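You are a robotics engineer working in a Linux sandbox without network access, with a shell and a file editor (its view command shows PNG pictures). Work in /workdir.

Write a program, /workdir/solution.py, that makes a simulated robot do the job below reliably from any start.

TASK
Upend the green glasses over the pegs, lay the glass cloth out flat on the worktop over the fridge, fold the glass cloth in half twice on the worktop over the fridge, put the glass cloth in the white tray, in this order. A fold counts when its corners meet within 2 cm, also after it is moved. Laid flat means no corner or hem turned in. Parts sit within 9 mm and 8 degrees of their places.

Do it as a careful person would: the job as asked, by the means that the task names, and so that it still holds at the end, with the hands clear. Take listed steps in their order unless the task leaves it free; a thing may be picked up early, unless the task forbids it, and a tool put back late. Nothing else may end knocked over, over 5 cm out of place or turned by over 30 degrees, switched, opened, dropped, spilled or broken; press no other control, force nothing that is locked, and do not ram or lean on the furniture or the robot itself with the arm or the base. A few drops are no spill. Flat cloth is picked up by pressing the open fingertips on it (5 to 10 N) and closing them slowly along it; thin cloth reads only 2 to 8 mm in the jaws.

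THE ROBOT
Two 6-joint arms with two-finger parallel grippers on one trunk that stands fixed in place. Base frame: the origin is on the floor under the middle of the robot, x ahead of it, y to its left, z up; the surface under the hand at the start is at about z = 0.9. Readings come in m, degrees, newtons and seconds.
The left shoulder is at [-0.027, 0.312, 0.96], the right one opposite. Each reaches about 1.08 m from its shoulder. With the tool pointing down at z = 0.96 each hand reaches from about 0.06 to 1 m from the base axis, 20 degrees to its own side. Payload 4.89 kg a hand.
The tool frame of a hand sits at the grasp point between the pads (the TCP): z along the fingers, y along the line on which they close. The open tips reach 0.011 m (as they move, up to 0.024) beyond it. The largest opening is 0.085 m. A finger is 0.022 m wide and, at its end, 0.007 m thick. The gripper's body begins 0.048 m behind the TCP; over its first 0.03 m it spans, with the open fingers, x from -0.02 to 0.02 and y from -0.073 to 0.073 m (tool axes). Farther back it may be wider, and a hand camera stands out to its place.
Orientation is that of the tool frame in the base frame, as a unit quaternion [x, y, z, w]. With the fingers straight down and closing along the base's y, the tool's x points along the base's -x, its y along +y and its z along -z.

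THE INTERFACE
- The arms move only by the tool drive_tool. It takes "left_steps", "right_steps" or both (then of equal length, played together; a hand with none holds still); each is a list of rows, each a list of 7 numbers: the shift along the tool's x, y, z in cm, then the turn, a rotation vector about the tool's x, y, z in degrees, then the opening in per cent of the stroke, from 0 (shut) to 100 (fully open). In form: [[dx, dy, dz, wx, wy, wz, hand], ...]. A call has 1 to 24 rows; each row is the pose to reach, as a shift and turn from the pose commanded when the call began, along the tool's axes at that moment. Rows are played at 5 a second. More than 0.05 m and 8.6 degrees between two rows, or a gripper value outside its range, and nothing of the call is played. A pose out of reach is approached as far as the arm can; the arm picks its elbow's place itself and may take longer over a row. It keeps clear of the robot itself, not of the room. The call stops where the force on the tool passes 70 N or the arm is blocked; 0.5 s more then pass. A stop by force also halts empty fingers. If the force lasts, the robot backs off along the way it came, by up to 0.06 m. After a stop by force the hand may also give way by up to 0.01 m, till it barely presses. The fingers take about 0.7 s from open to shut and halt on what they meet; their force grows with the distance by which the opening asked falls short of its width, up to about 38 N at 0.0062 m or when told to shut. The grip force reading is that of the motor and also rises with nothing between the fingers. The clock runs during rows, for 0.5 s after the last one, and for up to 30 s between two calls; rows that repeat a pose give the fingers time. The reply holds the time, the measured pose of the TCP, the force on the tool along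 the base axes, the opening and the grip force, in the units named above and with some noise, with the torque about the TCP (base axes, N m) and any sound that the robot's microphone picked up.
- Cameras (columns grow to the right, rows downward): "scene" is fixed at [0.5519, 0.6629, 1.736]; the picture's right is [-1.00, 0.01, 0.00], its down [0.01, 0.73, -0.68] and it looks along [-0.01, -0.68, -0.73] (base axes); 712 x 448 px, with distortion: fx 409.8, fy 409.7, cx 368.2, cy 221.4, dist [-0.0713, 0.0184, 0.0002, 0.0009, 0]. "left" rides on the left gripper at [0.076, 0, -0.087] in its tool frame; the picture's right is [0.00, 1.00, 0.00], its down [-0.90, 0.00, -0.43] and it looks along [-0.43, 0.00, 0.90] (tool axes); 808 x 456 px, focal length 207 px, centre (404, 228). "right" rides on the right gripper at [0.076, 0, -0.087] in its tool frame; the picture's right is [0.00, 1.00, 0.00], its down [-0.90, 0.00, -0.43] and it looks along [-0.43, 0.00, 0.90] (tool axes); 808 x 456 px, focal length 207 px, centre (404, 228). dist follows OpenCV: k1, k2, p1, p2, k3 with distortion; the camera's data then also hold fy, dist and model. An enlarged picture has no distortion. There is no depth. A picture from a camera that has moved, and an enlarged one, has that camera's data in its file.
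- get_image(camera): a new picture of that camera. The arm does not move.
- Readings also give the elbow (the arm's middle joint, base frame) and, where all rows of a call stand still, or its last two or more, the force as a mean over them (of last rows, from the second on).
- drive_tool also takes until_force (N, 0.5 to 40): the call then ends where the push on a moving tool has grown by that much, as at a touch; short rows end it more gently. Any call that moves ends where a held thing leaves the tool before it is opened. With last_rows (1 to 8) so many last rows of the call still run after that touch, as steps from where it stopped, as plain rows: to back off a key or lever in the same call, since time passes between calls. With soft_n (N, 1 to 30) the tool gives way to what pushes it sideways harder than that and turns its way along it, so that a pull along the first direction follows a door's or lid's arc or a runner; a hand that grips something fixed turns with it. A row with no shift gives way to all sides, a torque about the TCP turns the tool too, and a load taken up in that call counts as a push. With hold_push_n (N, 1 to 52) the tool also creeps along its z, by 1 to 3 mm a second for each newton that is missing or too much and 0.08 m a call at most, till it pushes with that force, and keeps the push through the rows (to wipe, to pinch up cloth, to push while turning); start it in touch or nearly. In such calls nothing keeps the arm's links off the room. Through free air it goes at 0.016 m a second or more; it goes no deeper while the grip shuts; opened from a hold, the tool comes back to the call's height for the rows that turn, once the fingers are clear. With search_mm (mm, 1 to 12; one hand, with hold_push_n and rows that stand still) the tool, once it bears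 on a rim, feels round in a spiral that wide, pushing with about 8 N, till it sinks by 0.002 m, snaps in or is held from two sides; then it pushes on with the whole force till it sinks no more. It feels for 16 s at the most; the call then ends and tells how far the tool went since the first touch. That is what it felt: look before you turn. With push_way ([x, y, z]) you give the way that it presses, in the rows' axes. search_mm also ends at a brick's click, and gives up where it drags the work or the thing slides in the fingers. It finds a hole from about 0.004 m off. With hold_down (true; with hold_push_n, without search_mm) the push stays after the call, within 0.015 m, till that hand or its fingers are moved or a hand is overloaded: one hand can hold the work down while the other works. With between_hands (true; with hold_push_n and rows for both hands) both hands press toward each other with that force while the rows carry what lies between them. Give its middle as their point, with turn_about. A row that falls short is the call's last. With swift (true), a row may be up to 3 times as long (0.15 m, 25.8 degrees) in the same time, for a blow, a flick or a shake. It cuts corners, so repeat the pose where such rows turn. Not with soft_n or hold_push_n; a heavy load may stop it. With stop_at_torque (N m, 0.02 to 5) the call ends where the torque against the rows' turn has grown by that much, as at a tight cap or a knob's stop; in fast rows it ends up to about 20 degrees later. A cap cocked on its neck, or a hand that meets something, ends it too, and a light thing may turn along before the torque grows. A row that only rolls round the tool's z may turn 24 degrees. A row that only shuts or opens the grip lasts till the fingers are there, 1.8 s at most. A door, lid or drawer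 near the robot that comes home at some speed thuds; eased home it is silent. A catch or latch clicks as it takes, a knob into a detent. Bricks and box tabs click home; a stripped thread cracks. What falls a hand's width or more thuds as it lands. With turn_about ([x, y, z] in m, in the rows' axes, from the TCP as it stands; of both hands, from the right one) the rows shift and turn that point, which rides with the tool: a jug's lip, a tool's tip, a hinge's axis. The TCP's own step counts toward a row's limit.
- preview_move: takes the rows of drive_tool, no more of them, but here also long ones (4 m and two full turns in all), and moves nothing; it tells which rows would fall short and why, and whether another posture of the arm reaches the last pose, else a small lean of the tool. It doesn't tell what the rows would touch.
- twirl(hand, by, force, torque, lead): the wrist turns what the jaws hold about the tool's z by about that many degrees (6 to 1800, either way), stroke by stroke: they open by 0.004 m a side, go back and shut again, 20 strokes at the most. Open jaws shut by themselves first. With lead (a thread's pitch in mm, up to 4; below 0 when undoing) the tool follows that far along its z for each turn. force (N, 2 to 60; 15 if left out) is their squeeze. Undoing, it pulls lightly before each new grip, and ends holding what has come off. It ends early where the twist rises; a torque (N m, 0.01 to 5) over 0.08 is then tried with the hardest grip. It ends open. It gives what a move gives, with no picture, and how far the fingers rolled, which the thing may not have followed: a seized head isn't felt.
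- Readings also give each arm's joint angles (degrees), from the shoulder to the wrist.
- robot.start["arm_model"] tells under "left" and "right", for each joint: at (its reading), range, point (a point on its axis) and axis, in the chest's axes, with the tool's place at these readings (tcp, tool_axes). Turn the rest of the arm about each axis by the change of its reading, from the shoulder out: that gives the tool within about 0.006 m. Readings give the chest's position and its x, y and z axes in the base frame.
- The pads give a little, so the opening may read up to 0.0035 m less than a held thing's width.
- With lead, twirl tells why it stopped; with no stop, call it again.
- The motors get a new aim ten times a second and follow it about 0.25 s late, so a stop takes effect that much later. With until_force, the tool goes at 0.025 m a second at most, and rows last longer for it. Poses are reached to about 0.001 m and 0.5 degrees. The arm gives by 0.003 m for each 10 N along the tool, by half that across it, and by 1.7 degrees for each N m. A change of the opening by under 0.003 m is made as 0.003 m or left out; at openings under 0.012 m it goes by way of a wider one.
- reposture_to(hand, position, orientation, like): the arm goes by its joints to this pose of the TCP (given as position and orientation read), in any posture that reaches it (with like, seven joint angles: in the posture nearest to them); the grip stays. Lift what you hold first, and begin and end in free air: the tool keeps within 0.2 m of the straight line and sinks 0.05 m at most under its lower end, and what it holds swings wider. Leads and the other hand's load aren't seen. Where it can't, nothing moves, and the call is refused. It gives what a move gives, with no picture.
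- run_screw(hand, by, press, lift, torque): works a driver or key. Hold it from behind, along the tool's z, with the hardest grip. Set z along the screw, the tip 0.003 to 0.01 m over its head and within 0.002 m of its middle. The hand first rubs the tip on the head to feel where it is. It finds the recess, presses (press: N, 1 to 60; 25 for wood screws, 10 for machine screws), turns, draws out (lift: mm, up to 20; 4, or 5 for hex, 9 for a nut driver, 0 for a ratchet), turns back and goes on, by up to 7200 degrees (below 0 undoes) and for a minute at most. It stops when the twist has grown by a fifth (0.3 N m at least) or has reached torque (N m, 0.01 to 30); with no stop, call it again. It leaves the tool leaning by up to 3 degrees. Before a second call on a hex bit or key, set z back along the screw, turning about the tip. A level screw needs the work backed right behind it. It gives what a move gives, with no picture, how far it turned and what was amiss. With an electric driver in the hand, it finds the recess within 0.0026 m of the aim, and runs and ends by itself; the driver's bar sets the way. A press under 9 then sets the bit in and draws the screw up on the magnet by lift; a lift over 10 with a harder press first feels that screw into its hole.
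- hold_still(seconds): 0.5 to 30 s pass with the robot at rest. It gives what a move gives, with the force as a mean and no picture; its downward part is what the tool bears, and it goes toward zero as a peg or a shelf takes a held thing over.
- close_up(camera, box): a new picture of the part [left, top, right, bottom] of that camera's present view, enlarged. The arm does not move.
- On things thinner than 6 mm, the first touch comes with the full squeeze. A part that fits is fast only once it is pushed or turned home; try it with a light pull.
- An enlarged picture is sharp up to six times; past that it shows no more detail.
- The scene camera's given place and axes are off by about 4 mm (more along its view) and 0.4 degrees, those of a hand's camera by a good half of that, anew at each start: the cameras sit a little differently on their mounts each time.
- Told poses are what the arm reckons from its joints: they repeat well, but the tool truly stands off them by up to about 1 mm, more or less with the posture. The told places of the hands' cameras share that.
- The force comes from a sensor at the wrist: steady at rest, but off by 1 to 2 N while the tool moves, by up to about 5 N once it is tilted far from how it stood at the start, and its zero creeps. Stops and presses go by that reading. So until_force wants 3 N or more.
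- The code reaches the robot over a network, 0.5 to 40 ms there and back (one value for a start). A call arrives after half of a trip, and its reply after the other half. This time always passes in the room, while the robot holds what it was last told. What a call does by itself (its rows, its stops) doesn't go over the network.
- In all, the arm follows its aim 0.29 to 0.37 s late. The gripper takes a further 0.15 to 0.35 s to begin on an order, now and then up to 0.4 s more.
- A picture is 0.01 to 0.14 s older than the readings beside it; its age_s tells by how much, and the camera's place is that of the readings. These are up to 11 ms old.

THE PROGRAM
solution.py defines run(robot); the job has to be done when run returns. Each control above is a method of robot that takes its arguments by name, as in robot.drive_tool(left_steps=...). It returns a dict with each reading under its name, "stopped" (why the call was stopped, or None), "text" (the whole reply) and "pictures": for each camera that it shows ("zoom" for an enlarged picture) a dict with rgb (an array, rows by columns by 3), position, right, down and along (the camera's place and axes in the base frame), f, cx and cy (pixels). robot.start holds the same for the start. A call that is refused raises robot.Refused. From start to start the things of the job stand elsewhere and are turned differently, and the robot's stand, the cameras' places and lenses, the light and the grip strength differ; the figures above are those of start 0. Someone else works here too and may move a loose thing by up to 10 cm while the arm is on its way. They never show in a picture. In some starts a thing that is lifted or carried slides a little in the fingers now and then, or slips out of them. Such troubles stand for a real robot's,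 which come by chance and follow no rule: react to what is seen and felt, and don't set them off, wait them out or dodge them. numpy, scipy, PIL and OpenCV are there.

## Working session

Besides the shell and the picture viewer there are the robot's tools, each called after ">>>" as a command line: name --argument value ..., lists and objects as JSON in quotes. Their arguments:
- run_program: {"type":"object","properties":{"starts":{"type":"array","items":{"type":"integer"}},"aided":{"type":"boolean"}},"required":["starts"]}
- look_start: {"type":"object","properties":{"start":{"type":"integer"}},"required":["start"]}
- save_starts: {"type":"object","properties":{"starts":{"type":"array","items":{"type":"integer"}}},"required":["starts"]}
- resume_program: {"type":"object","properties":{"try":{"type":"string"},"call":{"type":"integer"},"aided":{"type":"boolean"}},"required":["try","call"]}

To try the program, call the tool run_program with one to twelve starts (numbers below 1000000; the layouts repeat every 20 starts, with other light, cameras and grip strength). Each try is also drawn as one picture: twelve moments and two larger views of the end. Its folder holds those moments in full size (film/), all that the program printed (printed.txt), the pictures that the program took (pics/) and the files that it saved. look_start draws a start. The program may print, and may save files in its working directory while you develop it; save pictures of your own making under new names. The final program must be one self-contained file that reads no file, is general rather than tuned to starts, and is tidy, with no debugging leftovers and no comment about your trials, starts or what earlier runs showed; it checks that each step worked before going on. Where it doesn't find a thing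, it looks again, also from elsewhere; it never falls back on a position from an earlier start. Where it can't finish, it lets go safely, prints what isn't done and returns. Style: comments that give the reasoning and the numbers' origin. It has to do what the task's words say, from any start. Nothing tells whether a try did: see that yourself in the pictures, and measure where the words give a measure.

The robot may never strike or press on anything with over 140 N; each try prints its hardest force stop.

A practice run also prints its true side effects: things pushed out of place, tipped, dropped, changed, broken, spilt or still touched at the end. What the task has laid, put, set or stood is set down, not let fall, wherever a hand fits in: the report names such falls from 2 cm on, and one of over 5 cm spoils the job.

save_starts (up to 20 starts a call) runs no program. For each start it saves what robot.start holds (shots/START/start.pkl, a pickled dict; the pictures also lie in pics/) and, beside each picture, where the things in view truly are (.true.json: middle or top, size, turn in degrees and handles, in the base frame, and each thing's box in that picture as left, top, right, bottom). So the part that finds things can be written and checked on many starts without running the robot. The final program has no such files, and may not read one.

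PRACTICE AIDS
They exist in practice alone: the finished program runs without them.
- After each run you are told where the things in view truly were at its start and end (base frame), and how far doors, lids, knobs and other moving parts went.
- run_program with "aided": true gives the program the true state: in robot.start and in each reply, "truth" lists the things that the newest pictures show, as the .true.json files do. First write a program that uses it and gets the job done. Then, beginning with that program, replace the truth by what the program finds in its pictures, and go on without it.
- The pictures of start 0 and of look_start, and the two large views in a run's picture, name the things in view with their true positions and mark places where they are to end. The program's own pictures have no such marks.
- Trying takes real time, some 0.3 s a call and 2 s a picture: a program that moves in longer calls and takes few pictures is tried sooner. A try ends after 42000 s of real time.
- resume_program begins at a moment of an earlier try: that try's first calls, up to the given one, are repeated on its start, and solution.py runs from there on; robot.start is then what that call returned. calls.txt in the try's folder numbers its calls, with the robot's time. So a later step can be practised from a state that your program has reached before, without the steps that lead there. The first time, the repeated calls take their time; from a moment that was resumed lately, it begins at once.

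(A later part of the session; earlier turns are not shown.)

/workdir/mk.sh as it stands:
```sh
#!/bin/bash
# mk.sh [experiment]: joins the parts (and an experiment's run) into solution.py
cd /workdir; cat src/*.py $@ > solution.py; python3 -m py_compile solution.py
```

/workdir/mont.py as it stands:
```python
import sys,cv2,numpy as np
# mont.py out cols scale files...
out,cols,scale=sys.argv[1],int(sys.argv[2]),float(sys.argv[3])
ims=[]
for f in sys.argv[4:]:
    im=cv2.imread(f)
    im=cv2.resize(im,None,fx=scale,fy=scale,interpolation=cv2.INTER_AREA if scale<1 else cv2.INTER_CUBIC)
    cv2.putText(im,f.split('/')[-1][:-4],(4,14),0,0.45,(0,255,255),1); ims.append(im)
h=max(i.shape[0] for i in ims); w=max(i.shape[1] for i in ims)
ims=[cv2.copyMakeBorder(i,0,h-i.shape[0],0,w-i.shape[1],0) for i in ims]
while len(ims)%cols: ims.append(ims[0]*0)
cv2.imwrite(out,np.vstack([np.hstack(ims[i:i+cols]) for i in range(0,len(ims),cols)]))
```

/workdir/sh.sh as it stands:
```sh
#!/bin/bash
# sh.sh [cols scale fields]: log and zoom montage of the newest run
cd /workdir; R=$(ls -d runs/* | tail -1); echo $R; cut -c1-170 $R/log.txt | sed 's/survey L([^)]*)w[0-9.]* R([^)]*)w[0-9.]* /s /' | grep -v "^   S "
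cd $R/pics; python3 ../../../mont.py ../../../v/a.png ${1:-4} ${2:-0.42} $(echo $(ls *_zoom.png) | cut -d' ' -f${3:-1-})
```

```bash
cd /workdir && ./sh.sh 4 0.42 3,4,7,8,9,10,11,12,13,14,15,16
```

```text
runs/045_start32
394 under L(323,212,-6)w85.2 R(322,-198,-7)w85.2 T 0.99 (593,-219,1) (593,209,3) (284,226,-6) (281,-213,-4) 
396 raised L(328,211,29)w85.2 R(328,-199,28)w85.2 T 0.99 (593,-219,1) (593,209,3) (286,224,18) (288,-208,24) 
400 closed None L(294,204,4)w1.6 R(294,-191,4)w2.0 T 0.98 (585,-224,1) (590,208,3) (282,222,15) (280,-205,18) 
403 stretched L(318,211,40)w1.6 R(317,-200,40)w1.6 T 0.88 (585,-224,1) (591,208,3) (310,229,54) (308,-214,57) 
stopped in row 7 (left hand): the force on the tool changed by as much as was asked; the commanded pose now lies on the row's line, as far along as the tool got [ 0.6 -3.
406 apex L(450,203,150)w1.6 R(450,-201,150)w1.6 T 0.51 (590,-223,1) (590,206,3) (447,221,166) (447,-215,169) 
[0.  0.  0.4] [-0.8 -0.8 -0.4]
409 low L(568,199,39)w1.6 R(569,-206,40)w1.6 T 0.51 (591,-224,1) (589,205,3) (574,216,55) (577,-220,57) 
410 down L(572,199,11)w1.6 R(573,-207,13)w1.6 T 0.52 (591,-224,1) (588,205,3) (582,216,26) (584,-221,28) 
412 open L(564,197,19)w23.6 R(565,-205,21)w23.6 T 0.52 (591,-224,1) (588,205,3) (584,214,28) (581,-216,30) 
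414 out L(599,197,32)w23.6 R(600,-204,33)w23.6 T 0.52 (590,-225,1) (589,205,1) (596,216,1) (589,-222,3) 
419 s T 0.52 (590,-225,1) (589,205,1) (596,216,1) (589,-222,3) 
```

View /workdir/v/a.png

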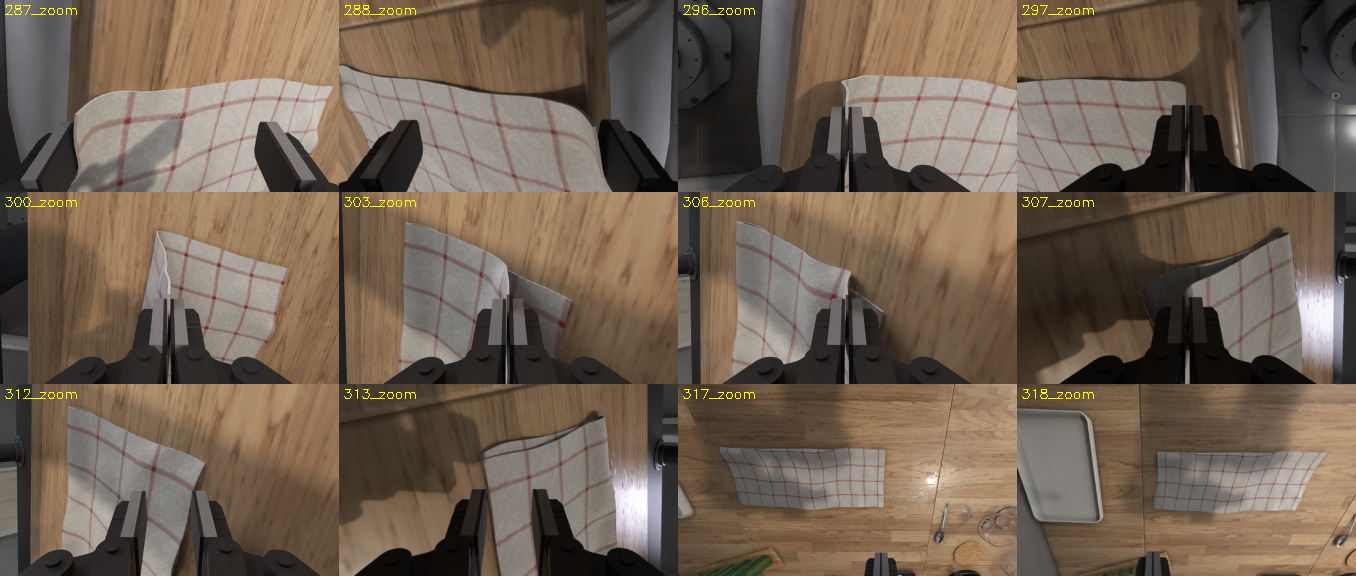

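```bash
cd /workdir; wc -l src/*.py exp/*.py | tail -50; cat m.sh; cat exp/dev.py; cat exp/g.py; cat exp/e32.py; tail -5 runs/045_start32/calls.txt
```

```text
   360 src/a_core.py
    79 src/b_room.py
   278 src/c_sight.py
   192 src/d_glass.py
   471 src/e_cloth.py
    47 exp/dev.py
    13 exp/e1.py
    35 exp/e10.py
    48 exp/e11.py
    41 exp/e12.py
    68 exp/e13.py
    73 exp/e14.py
    45 exp/e15.py
    55 exp/e16.py
    57 exp/e17.py
    61 exp/e18.py
     6 exp/e19.py
    56 exp/e2.py
    12 exp/e20.py
     7 exp/e21.py
    11 exp/e22.py
     8 exp/e23.py
    15 exp/e24.py
    14 exp/e25.py
    25 exp/e26.py
    12 exp/e27.py
    14 exp/e28.py
     7 exp/e29.py
    26 exp/e3.py
    14 exp/e30.py
    21 exp/e31.py
    20 exp/e32.py
    32 exp/e4.py
    52 exp/e5.py
    30 exp/e6.py
    19 exp/e7.py
    60 exp/e8.py
    38 exp/e9.py
    36 exp/g.py
    96 exp/pre.py
    21 exp/pre2.py
    37 exp/pre3.py
    32 exp/pre4.py
     9 exp/pre5.py
   113 exp/pre6.py
  2766 total
#!/bin/bash
cd /workdir; ./mk.sh exp/dev.py "$@"


import pickle
np.set_printoptions(precision=3, suppress=True, linewidth=200)
def mm(p): return '('+','.join(f'{v*1000:.0f}' for v in p)+')'
def things(r):
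    T=r.get('truth',[]); return T['things'] if isinstance(T,dict) else T
def dev(b,n='',crops=()):
    for s in crops: b.look(s,[264,160,544,318])
    if 'truth' in b.last: b.note(b.robot.get_image(camera='scene'))
    t=[t for t in things(b.last) if t['name']=='glass cloth']
    print(f"{b.last['time']:.0f} {n}",*[f"{s[0].upper()}{mm(b.fingertips(s)-TABLE*Z)}w{b.width(s)*1000:.1f}" for s in SIDES],*(['T',t[0]['lies_open'],*[mm(np.array(c)-TABLE*Z) for c in t[0]['own_corners']],gaps(t[0]['own_corners'])] if t else []))
def gaps(C):
    C=np.array(C); d=lambda i,j: round(1000*norm(C[i]-C[j]))
    return f"G {d(0,1)} {d(3,2)} all {max(d(i,j) for i in range(4) for j in range(i))}" if max(d(0,1),d(3,2))<100 else ''
def peek(b,S,which=range(4)):
    for e in [S.ends[i] for i in which]:
        s='left' if e.p[1]>.04 else 'right'; u,v=S.pictures[SIDES.index(s)].pixels(at(e.p+.025*e.inward,TABLE))*500/808+SURVEY_BOXES[s][:2]
        u,v=np.clip(u,70,738),np.clip(v,40,416); b.look(s,[u-68,v-38,u+68,v+38])
def dev_sheet(b,S):
    print('   S',round(S.area/.44/.32,3),mm(S.sides),*[f"{mm(c.p)}{c.heading:.0f}{'L' if c.long_first else 'S'}{c.free*1000:.0f}" for c in S.corners]); dev(b,'survey')
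def resumed(robot):
    if 'arm_model' not in robot.start:
        s=pickle.load(open('/workdir/shots/0/start.pkl','rb'))
        robot.start={**s,**robot.hold_still(seconds=0.5)}
    b=Body(robot); b.note(robot.get_image(camera='scene')); return b
class FakeTray:
    middle=np.array([.454,-.483]); yaw=-1
    def covers(s,xy,m): return (np.abs(xy[...,0]-.454)<.1325+m)&(np.abs(xy[...,1]+.483)<.1+m)
POSTS0=[(.817,-.118,1.056),(.838,-.186,1.056),(.862,-.252,1.056)]
import json,builtins
LOG=open('log.txt','w'); _tr=open('truth.jsonl','w')
def print(*a): builtins.print(*a,file=LOG,flush=True)
def say(*a): builtins.print(*a,flush=True); print(*a)
def dev_glass(b,n):
    T=things(b.last); _tr.write(json.dumps(dict(n=n,t=b.last['time'],things=[t for t in T if 'juice' in t['name'] or 'peg' in t['name'] or t['name']=='white tray'],L=[b.pose('left').p.tolist(),b.pose('left').R.tolist(),b.width('left')],R=[b.pose('right').p.tolist(),b.pose('right').R.tolist(),b.width('right')]))+'\n'); _tr.flush()
    s='left' if n=='rolled' else 'right'; P=b.pose(s)
    G=sorted([t for t in T if 'juice' in t['name']],key=lambda t:norm(np.array(t['centre'])-P.p))
    print(f"{b.last['time']:.0f} {n} w {b.width('left')*1000:.0f} {b.width('right')*1000:.0f}",*([mm(P.R.T@(np.array(G[0]['centre'])-P.p)),'tilt',G[0]['tilt']] if G and n!='survey' else []))

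import os,re
def start_number(robot):
    m=re.search(r'start(\d+)',os.getcwd()+' '+os.path.realpath('log.txt'))
    if m: return int(m.group(1))
    b=[t for t in things(robot.start) if t['name']=='peg board'][0]['centre']
    B=[[t for c in ('scene','right') for t in json.load(open(f'/workdir/shots/{s}/pics/000_{c}.true.json'))['things'] if t['name']=='peg board'][0]['centre'] for s in range(20)]
    return int(np.linalg.norm(np.array(B)-b,axis=1).argmin())
import traceback
def T(b):
    b.note(b.robot.get_image(camera='scene'))
    return np.array([t for t in things(b.last) if t['name']=='glass cloth'][0]['own_corners'])
def shove(b,now,goal,twists,push=4,opening=STROKE):
    m0,m1=(now['left']+now['right'])/2,(goal['left']+goal['right'])/2
    l0=bearing(now['left']-now['right']); dl=wrapped(bearing(goal['left']-goal['right'])-l0); half=norm(now['left']-now['right'])/2
    def hands(t,up):
        return {s:fingertips_at(at(m0+t*(m1-m0),TABLE+up)+sg*half*heading(l0+t*dl),down(l0+t*dl+twists[s]),opening) for s,sg in zip(SIDES,(1,-1))}
    b.opening.update(left=opening,right=opening)
    b.go(**by_side([hands(0,.06),hands(0,.008)]))
    n=int(np.clip(max(abs(dl)/5,max(norm(goal[s]-now[s]) for s in SIDES)/.012),3,18))
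    ts=[0]*5+[*np.linspace(0,1,n+1)[1:],1]
    st=b.play({s:[(hands(t,.008)[s],opening) for t in ts] for s in SIDES},hold_push_n=push)
    dev(b,'shoved '+str(st))
    b.go(**{s:b.aim[s].shifted(.06*Z) for s in SIDES})
def scoop_axes(side,head,tilt):
    sg=1 if side=='left' else -1
    return spin(Z,sg*head)@spin(Y,-tilt)@down(-90*sg)
def lower_at(L,R,w):
    c=R[:,1]*np.sign(R[0,1])
    return fingertips_at(np.array(L)+w/2*c,R,w)
SG=dict(left=1,right=-1)
def scoop(b,ys,head=12,tilt=35,xe=.298,look=True):
    R={s:scoop_axes(s,head,tilt) for s in ys}
    b.opening.update(dict.fromkeys(ys,STROKE))
    P=lambda s,dx,dz,w=STROKE: lower_at((xe+dx,ys[s],TABLE+dz),R[s],w)
    b.go(**{s:[P(s,-.035,.02),P(s,-.035,-.01)] for s in ys})
    b.go(step=.012,**{s:[P(s,-.025,-.031),P(s,-.009,-.031)] for s in ys})
    if look: dev(b,'under',SIDES)
    b.go(step=.006,**{s:[P(s,-.008,.0),P(s,-.004,.004)] for s in ys})
    if look: dev(b,'raised',SIDES)
    ws=[*np.arange(STROKE-.008,.012,-.008),0,0,0]
    st=b.play({s:[(P(s,-.004,.004,w),w) for w in ws] for s in ys})
    dev(b,'closed '+str(st),SIDES if look else ())
    return R
def run(robot):
    b=resumed(robot); W=ClothWork(b,FakeTray(),POSTS0)
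    try:
        C=T(b); R=scoop(b,{'left':C[2,1]-.022,'right':C[3,1]+.022})
        s0={s:b.fingertips(s) for s in SIDES}; far={'left':C[1],'right':C[0]}
        def hands(x,h,phi,more=0):
            return {s:fingertips_at(np.array([far[s][0]+x,s0[s][1]+SG[s]*more+(far['left'][1]+far['right'][1]-C[2,1]-C[3,1])/2*(1+x/.29),TABLE+h]),spin(Y,phi)@R[s]) for s in SIDES}
        b.go(step=.02,**by_side([hands(-.275,.04,15)]))
        st=b.play(b.tracks(by_side([hands(-.275,.04,15,.04)]),.002),until_force=3); dev(b,'stretched',SIDES); print(st,b.force('left'),b.force('right'))
        m=(b.fingertips('left')[1]-b.fingertips('right')[1]-s0['left'][1]+s0['right'][1])/2-.003
        b.go(step=.02,**by_side([hands(-.205,.11,25,m),hands(-.143,.15,35,m)])); dev(b,'apex',['left']); print(b.force('left'),b.force('right'))
        b.go(step=.02,**by_side([hands(-.085,.105,50,m),hands(-.025,.04,70,m)])); dev(b,'low',['left'])
        b.go(step=.01,**by_side([hands(-.02,.012,80,m)])); dev(b,'down',SIDES)
        c={s:b.aim[s].R[:,1]*np.sign(b.aim[s].R[2,1]) for s in SIDES}
        b.play({s:[(b.aim[s].shifted(.012*c[s]),.024)]*3 for s in SIDES}); dev(b,'open')
        b.go(step=.008,**{s:b.aim[s].shifted([.035,0,.012]) for s in SIDES}); dev(b,'out',SIDES)
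        b.go(**{s:b.aim[s].shifted([0,0,.08]) for s in SIDES})
        S=W.survey()
    except Exception as e:
        say('TROUBLE',repr(e)[:100],round(b.last['time'])); print(traceback.format_exc()[-900:]); print(b.last['text'][:300]); dev(b,'trouble')
273 415.0 s drive_tool
274 418.9 s drive_tool
275 418.9 s close_up
276 418.9 s close_up
277 419.1 s get_image
```

```bash
cd /workdir; cat src/a_core.py src/b_room.py
```

```text
import functools
import itertools
import math

import cv2
import numpy as np
from scipy import ndimage, optimize
from scipy.spatial.transform import Rotation

SIDES = ("left", "right")
X, Y, Z = np.eye(3)
STROKE = 0.085
RING = np.array([(math.cos(a), math.sin(a)) for a in np.radians(np.arange(0, 360, 10))])


class Trouble(Exception):
    """A step that did not work."""


def unit(v):
    v = np.asarray(v, float)
    return v / (np.linalg.norm(v) + 1e-12)


def norm(v):
    return float(np.linalg.norm(v))


def at(xy, z):
    return np.array([xy[0], xy[1], z], float)


def heading(degrees):
    return np.array([math.cos(math.radians(degrees)), math.sin(math.radians(degrees)), 0.0])


def bearing(v):
    return math.degrees(math.atan2(v[1], v[0]))


def wrapped(degrees):
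    return (degrees + 180) % 360 - 180


def spin(axis, degrees):
    return Rotation.from_rotvec(unit(axis) * math.radians(degrees)).as_matrix()


def down(yaw=0.0, lean=0.0):
    """Tool axes with the fingers down, their tips leaning by `lean` toward the heading `yaw`.

    The jaws close level and across that heading; the camera is on the side away from it.
    """
    return spin(Z, yaw) @ spin(Y, -lean) @ np.diag([-1.0, 1.0, -1.0])


def turned(R, v):
    return np.einsum("...ij,...j->...i", R, v)


class Pose:
    """A place p and axes R (columns x, y, z), or a stack of them."""

    def __init__(self, p, R):
        self.p, self.R = np.array(p, float), np.array(R, float)

    def __matmul__(self, other):
        return Pose(self.p + turned(self.R, other.p), self.R @ other.R)

    def __getitem__(self, index):
        return Pose(self.p[index], self.R[index])

    def inverse(self):
        return Pose(-self.R.T @ self.p, self.R.T)

    def shifted(self, by):
        return Pose(self.p + by, self.R)

    def back(self, by):
        return Pose(self.p - by * self.R[..., 2], self.R)

    def turn_to(self, other):
        return Rotation.from_matrix(np.swapaxes(self.R, -1, -2) @ other.R).as_rotvec()

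    def toward(self, other, share):
        turn = Rotation.from_rotvec(self.turn_to(other) * share).as_matrix()
        return Pose(self.p + share * (other.p - self.p), self.R @ turn)


def stack(poses):
    return Pose([pose.p for pose in poses], [pose.R for pose in poses])


def tip(opening):
    """How far the fingertips reach beyond the TCP: they swing on 57 mm links, 11 mm open, 24 mm shut."""
    return math.sqrt(0.057 ** 2 - (opening / 2 - 0.0055) ** 2) - 0.0324


def fingertips_at(place, R, opening=0.0):
    """The pose of the TCP that puts the middle between the fingertips there."""
    return Pose(place - tip(opening) * R[:, 2], R)


def hand_balls(opening):
    """Balls (x, y, z, radius; tool axes) that cover a hand, after its outline in the other hand's camera."""
    end, half = tip(opening), opening / 2
    balls = [(0, 0, z, 0.042) for z in (-0.125, -0.16, -0.2, -0.24, -0.27)]          # body and wrist
    balls += [(0.083, 0, -0.1, 0.022), (0.055, 0, -0.113, 0.012)]                     # camera on its stalk
    for s in (-1, 1):
        balls += [(x, s * (half + 0.0065), end - z, 0.0075) for x in (-0.0045, 0.0045)
                  for z in (0.006, 0.016, 0.026, 0.036)]                              # finger
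        balls += [(x, s * (half + 0.003), end - 0.046, 0.01) for x in (-0.01, 0.01)]  # inner link
        knuckle, root = np.array([0, s * (half + 0.02), end - 0.05]), np.array([0, s * 0.06, end - 0.093])
        balls += [(*(knuckle + t * (root - knuckle)), 0.014) for t in (0, 0.33, 0.67, 1)]
        balls += [(0, s * 0.015, -0.068, 0.024), (0, s * 0.02, -0.09, 0.025)]         # palm
        balls += [(-0.043, s * 0.006, -0.097, 0.019)]                                 # box at the back
    return np.array(balls)


class Arm:
    """Kinematics of one arm, from the model that the robot tells; all of it works on stacks."""

    def __init__(self, model, chest):
        self.used = [i for i, axis in enumerate(model["axis"]) if norm(axis) > 0.5]
        self.zero = np.radians(model["at"])[self.used]
        self.limits = np.radians(model["range"])[self.used]
        self.axes = np.array([unit(chest.R @ model["axis"][i]) for i in self.used])
        self.points = np.array([chest.p + chest.R @ model["point"][i] for i in self.used])
        tool_axes = Rotation.from_matrix(np.array(model["tool_axes"]).T).as_matrix()
        self.tool = chest @ Pose(model["tcp"], tool_axes)

    def forward(self, q):
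        """The tool's pose, and each joint's point and axis, at the joint angles q (n by 6)."""
        link = Pose(np.zeros((len(q), 3)), np.tile(np.eye(3), (len(q), 1, 1)))
        points, axes = [], []
        for point, axis, angle in zip(self.points, self.axes, (q - self.zero).T):
            points.append(link.p + link.R @ point)
            axes.append(link.R @ axis)
            R = link.R @ Rotation.from_rotvec(angle[:, None] * axis).as_matrix()
            link = Pose(points[-1] - R @ point, R)
        return link @ self.tool, np.stack(points, 1), np.stack(axes, 1)

    def solve(self, pose, q):
        """Joint angles for the poses, by Newton's method from the nearby angles q, and which are sound.

        Sound means reached, 8 degrees inside the joints' ranges, and 15 degrees off the straight
        elbow and the straight wrist, where the arm would have to whip round.
        """
        for _ in range(12):
            tool, points, axes = self.forward(q)
            error = np.c_[pose.p - tool.p, turned(tool.R, tool.turn_to(pose))]
            reached = np.abs(error).max(1) < 5e-4
            if reached.all():
                break
            Jt = np.concatenate([np.cross(axes, tool.p[:, None] - points), axes], 2)
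            step = turned(Jt, np.linalg.solve(np.swapaxes(Jt, 1, 2) @ Jt + 1e-5 * np.eye(6), error[..., None])[..., 0])
            q = q + step * np.minimum(1.0, 0.4 / (np.abs(step).max(1, keepdims=True) + 1e-9))
        inside = np.minimum(q - self.limits[:, 0], self.limits[:, 1] - q).min(1) > math.radians(8)
        bent = (q[:, 2] > math.radians(15)) & (np.abs(np.sin(q[:, 4])) > math.sin(math.radians(15)))
        return q, reached & inside & bent

    def balls(self, q, opening):
        """Middles (n by m by 3) and radii of balls that cover the hand, the wrist and the forearm."""
        tool, points, _ = self.forward(q)
        hand = hand_balls(opening)
        elbow, wrist, side_wrist = points[:, 2], points[:, 3], points[:, 4]
        arm = [elbow + t * (wrist - elbow) for t in (0, 0.33, 0.67, 1)] + [(wrist + side_wrist) / 2, side_wrist]
        middles = tool.p[:, None] + np.einsum("nij,mj->nmi", tool.R, hand[:, :3])
        return np.concatenate([middles, np.stack(arm, 1)], 1), np.r_[hand[:, 3], 0.075, 0.05, 0.05, 0.06, 0.055, 0.06]

    def trace(self, legs, q, opening, steps=6):
        """Follow straight legs from the angles q: whether each way is sound, its end angles and its balls."""
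        count = len(legs[-1].p)
        q = np.tile(q, (count, 1)) if q.ndim == 1 else q
        here, sound, swept = self.forward(q)[0], np.ones(count, bool), []
        for goal in legs:
            for share in np.arange(1, steps + 1) / steps:
                q, good = self.solve(here.toward(goal, share), q)
                sound &= good
                swept.append(self.balls(q, opening))
            here = goal
        return sound, q, (np.concatenate([m for m, _ in swept], 1), np.concatenate([r for _, r in swept]))


class Picture:
    """A picture with its camera: from the room to pixels and back."""

    def __init__(self, data):
        self.rgb = np.ascontiguousarray(data["rgb"])
        self.p = np.array(data["position"], float)
        self.R = np.array([unit(data[k]) for k in ("right", "down", "along")]).T
        self.K = np.array([[data["f"], 0, data["cx"]], [0, data.get("fy", data["f"]), data["cy"]], [0, 0, 1.0]])
        self.dist = np.array(data.get("dist", np.zeros(5)), float)
        self.hidden = np.zeros(self.rgb.shape[:2], bool)

    def tones(self):
        """Brightness, yellowness and redness as logarithms, so that shadows leave the last two alone."""
        red, green, blue = np.log(cv2.GaussianBlur(self.rgb.astype(np.float32), (0, 0), 0.8) + 4).transpose(2, 0, 1)
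        return green, green - blue, red - green

    def hide(self, middles, radii):
        """Mark what lies behind these balls."""
        mask = self.hidden.astype(np.uint8)
        for middle, radius in zip(middles, radii):
            ray = middle - self.p
            side = unit(np.cross(ray, self.R[:, 0]))
            rim = middle + radius * (RING[:, :1] * side + RING[:, 1:] * unit(np.cross(ray, side)))
            if ((rim - self.p) @ self.R[:, 2]).min() > 0.005:
                cv2.fillConvexPoly(mask, np.round(self.pixels(rim)).astype(np.int32), 1)
        self.hidden = mask > 0

    def pixels(self, points):
        c = (np.asarray(points, float) - self.p) @ self.R
        depth = np.maximum(c[..., 2], 1e-3)
        x, y = c[..., 0] / depth, c[..., 1] / depth
        if self.dist.any():
            k1, k2, p1, p2, k3 = self.dist[:5]
            r2 = np.minimum(x * x + y * y, 2.0)
            k = 1 + r2 * (k1 + r2 * (k2 + r2 * k3))
            x, y = x * k + 2 * p1 * x * y + p2 * (r2 + 2 * x * x), y * k + p1 * (r2 + 2 * y * y) + 2 * p2 * x * y
        return np.stack([x * self.K[0, 0] + self.K[0, 2], y * self.K[1, 1] + self.K[1, 2]], -1)

    def sample(self, image, xy, z):
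        """A picture-sized image at a raster of places on the level z; NaN where they are not seen."""
        pixels = self.pixels(np.concatenate([xy, np.full(xy.shape[:2] + (1,), z)], -1)).astype(np.float32)
        image = np.where(self.hidden, np.nan, image).astype(np.float32)
        return cv2.remap(image, pixels[..., 0], pixels[..., 1], cv2.INTER_LINEAR, borderValue=np.nan)

    def rays(self, pixels):
        flat = cv2.undistortPoints(np.asarray(pixels, float).reshape(-1, 1, 2), self.K, self.dist).reshape(-1, 2)
        return np.c_[flat, np.ones(len(flat))] @ self.R.T

    def on_level(self, pixels, z):
        rays = self.rays(pixels)
        return self.p + rays * ((z - self.p[2]) / rays[:, 2:])


class Body:
    """The robot's controls in terms of poses in the base frame."""

    def __init__(self, robot):
        self.robot = robot
        self.last = robot.start
        chest = Pose(robot.start["chest position"], np.array(robot.start["chest axes"]).T)
        self.arms = {s: Arm(robot.start["arm_model"][s], chest) for s in SIDES}
        self.aim = {s: self.pose(s) for s in SIDES}
        self.opening = {s: min(STROKE, self.width(s)) for s in SIDES}

    def pose(self, side):
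        return Pose(self.last[side + "_position"], Rotation.from_quat(self.last[side + "_orientation"]).as_matrix())

    def fingertips(self, side):
        return self.pose(side).back(-tip(min(STROKE, self.width(side)))).p

    def joints(self, side):
        return np.radians(self.last[side + "_joint angles"])[self.arms[side].used]

    def width(self, side):
        return self.last[side + "_width"]

    def force(self, side):
        return np.array(self.last[side + "_contact_force"])

    def note(self, reply):
        self.last = {**self.last, **reply}
        return reply

    def rows(self, side, track):
        origin = self.aim[side]
        return [[*map(float, 100 * origin.R.T @ (pose.p - origin.p)), *map(float, np.degrees(origin.turn_to(pose))),
                 float(np.clip(100 * opening / STROKE, 0, 100))] for pose, opening in track]

    def play(self, tracks, **options):
        """Play rows of (pose, opening) for one or both hands; tells why it stopped, or None."""
        count = max(len(t) for t in tracks.values())
        for first in range(0, count, 24):
            rows, ends = {}, {}
            for side, track in tracks.items():
                part = [track[min(i, len(track) - 1)] for i in range(first, min(first + 24, count))]
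                rows[side + "_steps"], ends[side] = self.rows(side, part), part[-1]
            reply = self.note(self.robot.drive_tool(**rows, **options))
            stopped = reply["stopped"]
            for side, (pose, opening) in ends.items():
                now = self.pose(side)
                # A loaded arm gives by a few millimetres; more than this means that it fell short.
                short = norm(now.p - pose.p) > 0.012 or norm(now.turn_to(pose)) > math.radians(4)
                if short and not options:
                    stopped = stopped or "the %s hand fell short" % side
                self.opening[side] = opening
                self.aim[side] = now if stopped or options else pose
            if stopped:
                return stopped
        return None

    def tracks(self, ways, step=0.04, turn=7.5, settle=1):
        """Rows along straight legs through the given poses, the hands keeping pace leg by leg."""
        tracks = {s: [] for s in ways}
        here = {s: self.aim[s] for s in ways}
        for leg in range(max(len(w) for w in ways.values())):
            goal = {s: w[min(leg, len(w) - 1)] for s, w in ways.items()}
            n = max(max(norm(goal[s].p - here[s].p) / step, math.degrees(norm(here[s].turn_to(goal[s]))) / turn)
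                    for s in ways)
            n = max(1, math.ceil(n))
            for s in ways:
                tracks[s] += [(here[s].toward(goal[s], (i + 1) / n), self.opening[s]) for i in range(n)]
            here = goal
        return {s: t + t[-1:] * settle for s, t in tracks.items()}

    def go(self, step=0.04, turn=7.5, **ways):
        """A move that has to run to its end. It goes on when something drops from a hand: the caller checks its hold."""
        tracks = self.tracks({s: w if isinstance(w, list) else [w] for s, w in ways.items()}, step, turn)
        for _ in range(3):
            stopped = self.play(tracks)
            if not stopped:
                return
            if "left the tool" not in stopped:
                break
            off = [[norm(pose.p - self.aim[s].p) + 0.3 * norm(pose.turn_to(self.aim[s])) for pose, _ in track]
                   for s, track in tracks.items()]
            tracks = {s: track[np.sum(off, 0).argmin():] for s, track in tracks.items()}
        raise Trouble(stopped)

    def in_reach(self, ways, opening):
        """The robot's own verdict on these ways; it also knows how near it lets its arms come to each other."""
        rows = {side + "_steps": self.rows(side, [(pose, opening) for pose in way]) for side, way in ways.items()}
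        try:
            return "every row is in reach" in self.robot.preview_move(**rows)["text"]
        except self.robot.Refused:
            return False

    def room(self, ways, opening, posts):
        """The least gap between the arms, and from them to the walls and posts, on these ways; -1 if out of reach."""
        count, swept = max(map(len, ways.values())), []
        for side in SIDES:
            way = ways.get(side, [self.aim[side]])
            legs = [stack([way[min(i, len(way) - 1)]]) for i in range(count)]
            sound, _, (middles, radii) = self.arms[side].trace(legs, self.joints(side), opening, steps=4)
            if not sound[0]:
                return -1.0
            swept.append((middles.reshape(4 * count, -1, 3), radii.reshape(4 * count, -1)))
        (left, left_radii), (right, right_radii) = swept
        between = np.linalg.norm(left[:, :, None] - right[:, None], axis=-1) - left_radii[..., None] - right_radii[:, None]
        return min([between.min()] + [wall_gap(balls).min() for balls in swept]
                   + [post_gap(balls, np.array(post), post[2]).min() for balls in swept for post in posts])

    def jaws(self, rows=3, **openings):
        return self.play({s: [(self.aim[s], w)] * rows for s, w in openings.items()})

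    def look(self, side, box=None):
        """A picture from a hand's camera, enlarged if a box is given, with the hands masked out."""
        if box is None:
            data = self.note(self.robot.get_image(camera=side))["pictures"][side]
        else:
            data = self.note(self.robot.close_up(camera=side, box=[int(v) for v in box]))["pictures"]["zoom"]
        picture = Picture(data)
        for hand_side in SIDES:
            hand, balls = self.pose(hand_side), hand_balls(min(STROKE, self.width(hand_side)))
            picture.hide(hand.p + balls[:, :3] @ hand.R.T, balls[:, 3] + 0.006)
        return picture
# The fixed kitchen, measured in the hand cameras' pictures.
TABLE = 0.9
FRONT_EDGE, BACK_WALL, SIDE_WALL = 0.30, 1.08, -0.60

# The things' sizes, measured the same way.
GLASS_RADIUS, RIM_RADIUS, GLASS_HEIGHT = 0.024, 0.0232, 0.14
BOARD_TOP, PEG_TOP, TRAY_TOP = TABLE + 0.016, TABLE + 0.095, TABLE + 0.03
BOARD, TRAY = (0.36, 0.08, BOARD_TOP, TABLE), (0.265, 0.2, TRAY_TOP, TABLE + 0.007)
PEG_STEPS = 0.07 * np.arange(-2, 3)

# 17 mm below a glass's end the pads lie on it in full and the links above them still clear it.
GRIP_DEPTH = 0.017
# At this height a held glass clears the glasses on the pegs by 2 cm.
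CARRY = BOARD_TOP + 2 * GLASS_HEIGHT - GRIP_DEPTH + 0.02
HUB = np.array([0.55, -0.15, CARRY])
TAKE_OPENING, LEAVE_OPENING = 0.074, 0.06


def wall_gap(balls):
    """For each way, the least gap between its balls and the two walls."""
    middles, radii = balls
    return (np.minimum(middles[..., 1] - SIDE_WALL, BACK_WALL - middles[..., 0]) - radii).min(-1)


def post_gap(balls, xy, top, radius=GLASS_RADIUS):
    """For each way, the least gap between its balls and an upright cylinder on the worktop."""
    middles, radii = balls
    aside = np.maximum(np.linalg.norm(middles[..., :2] - xy[:2], axis=-1) - radius, 0)
    return (np.hypot(aside, np.maximum(middles[..., 2] - top, 0)) - radii).min(-1)


LEANS = 0, 15, 25, 35, 43, 50


class Approaches:
    """All the ways in which the right hand can come down on the top end of an upright glass."""

    def __init__(self, arm, hub_joints, xy, top, opening, leans):
        self.angles = np.array([(yaw, lean) for lean in leans for yaw in range(-150, 151, 10)], float)
        hubs = stack([Pose(HUB, down(0, lean)) for _, lean in self.angles])
        over = stack([Pose(at(xy, CARRY), down(*angles)) for angles in self.angles])
        on = over.shifted((top - GRIP_DEPTH - CARRY) * Z)
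        sound, q, swept = arm.trace([hubs, over, on], hub_joints, opening, steps=3)
        self.balls = arm.balls(q, opening)
        self.room = np.where(sound, wall_gap(swept), -1.0)
        self.gaps = {}

    def best(self, posts):
        """(merit, gap, yaw, lean) of the best way among the posts (x, y, top)."""
        for post in posts:
            if post not in self.gaps:
                self.gaps[post] = post_gap(self.balls, np.array(post), post[2])
        gap = np.min([self.room] + [self.gaps[post] for post in posts], axis=0)
        # A gap of 3 cm is ample; among ample ways the least twisted one wins.
        merit = -np.exp(-np.clip(gap, -0.1, 0.03) / 0.008) - np.abs(self.angles) @ [2e-4, 4e-4]
        i = int(np.argmax(merit))
        return merit[i], gap[i], *self.angles[i]


def plan_order(takes, puts, standing, pegs, others):
    """Which glass to take next and which peg to put it on, so that all later steps keep room too.

    takes and puts hold the Approaches for the posts in standing and pegs; others are there throughout.
    """
    @functools.cache
    def search(glasses, free):
        if not glasses or not free:
            return 0.0, None
        filled = [pegs[j] for j in range(len(pegs)) if j not in free] + others
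        options = []
        for i in glasses:
            posts = [standing[k] for k in glasses - {i}] + filled
            take = takes[i].best(posts)[0]
            options += [(take + puts[j].best(posts)[0] + search(glasses - {i}, free - {j})[0], (i, j)) for j in free]
        return max(options)

    return search(frozenset(range(len(standing))), frozenset(range(len(pegs))))[1]
```

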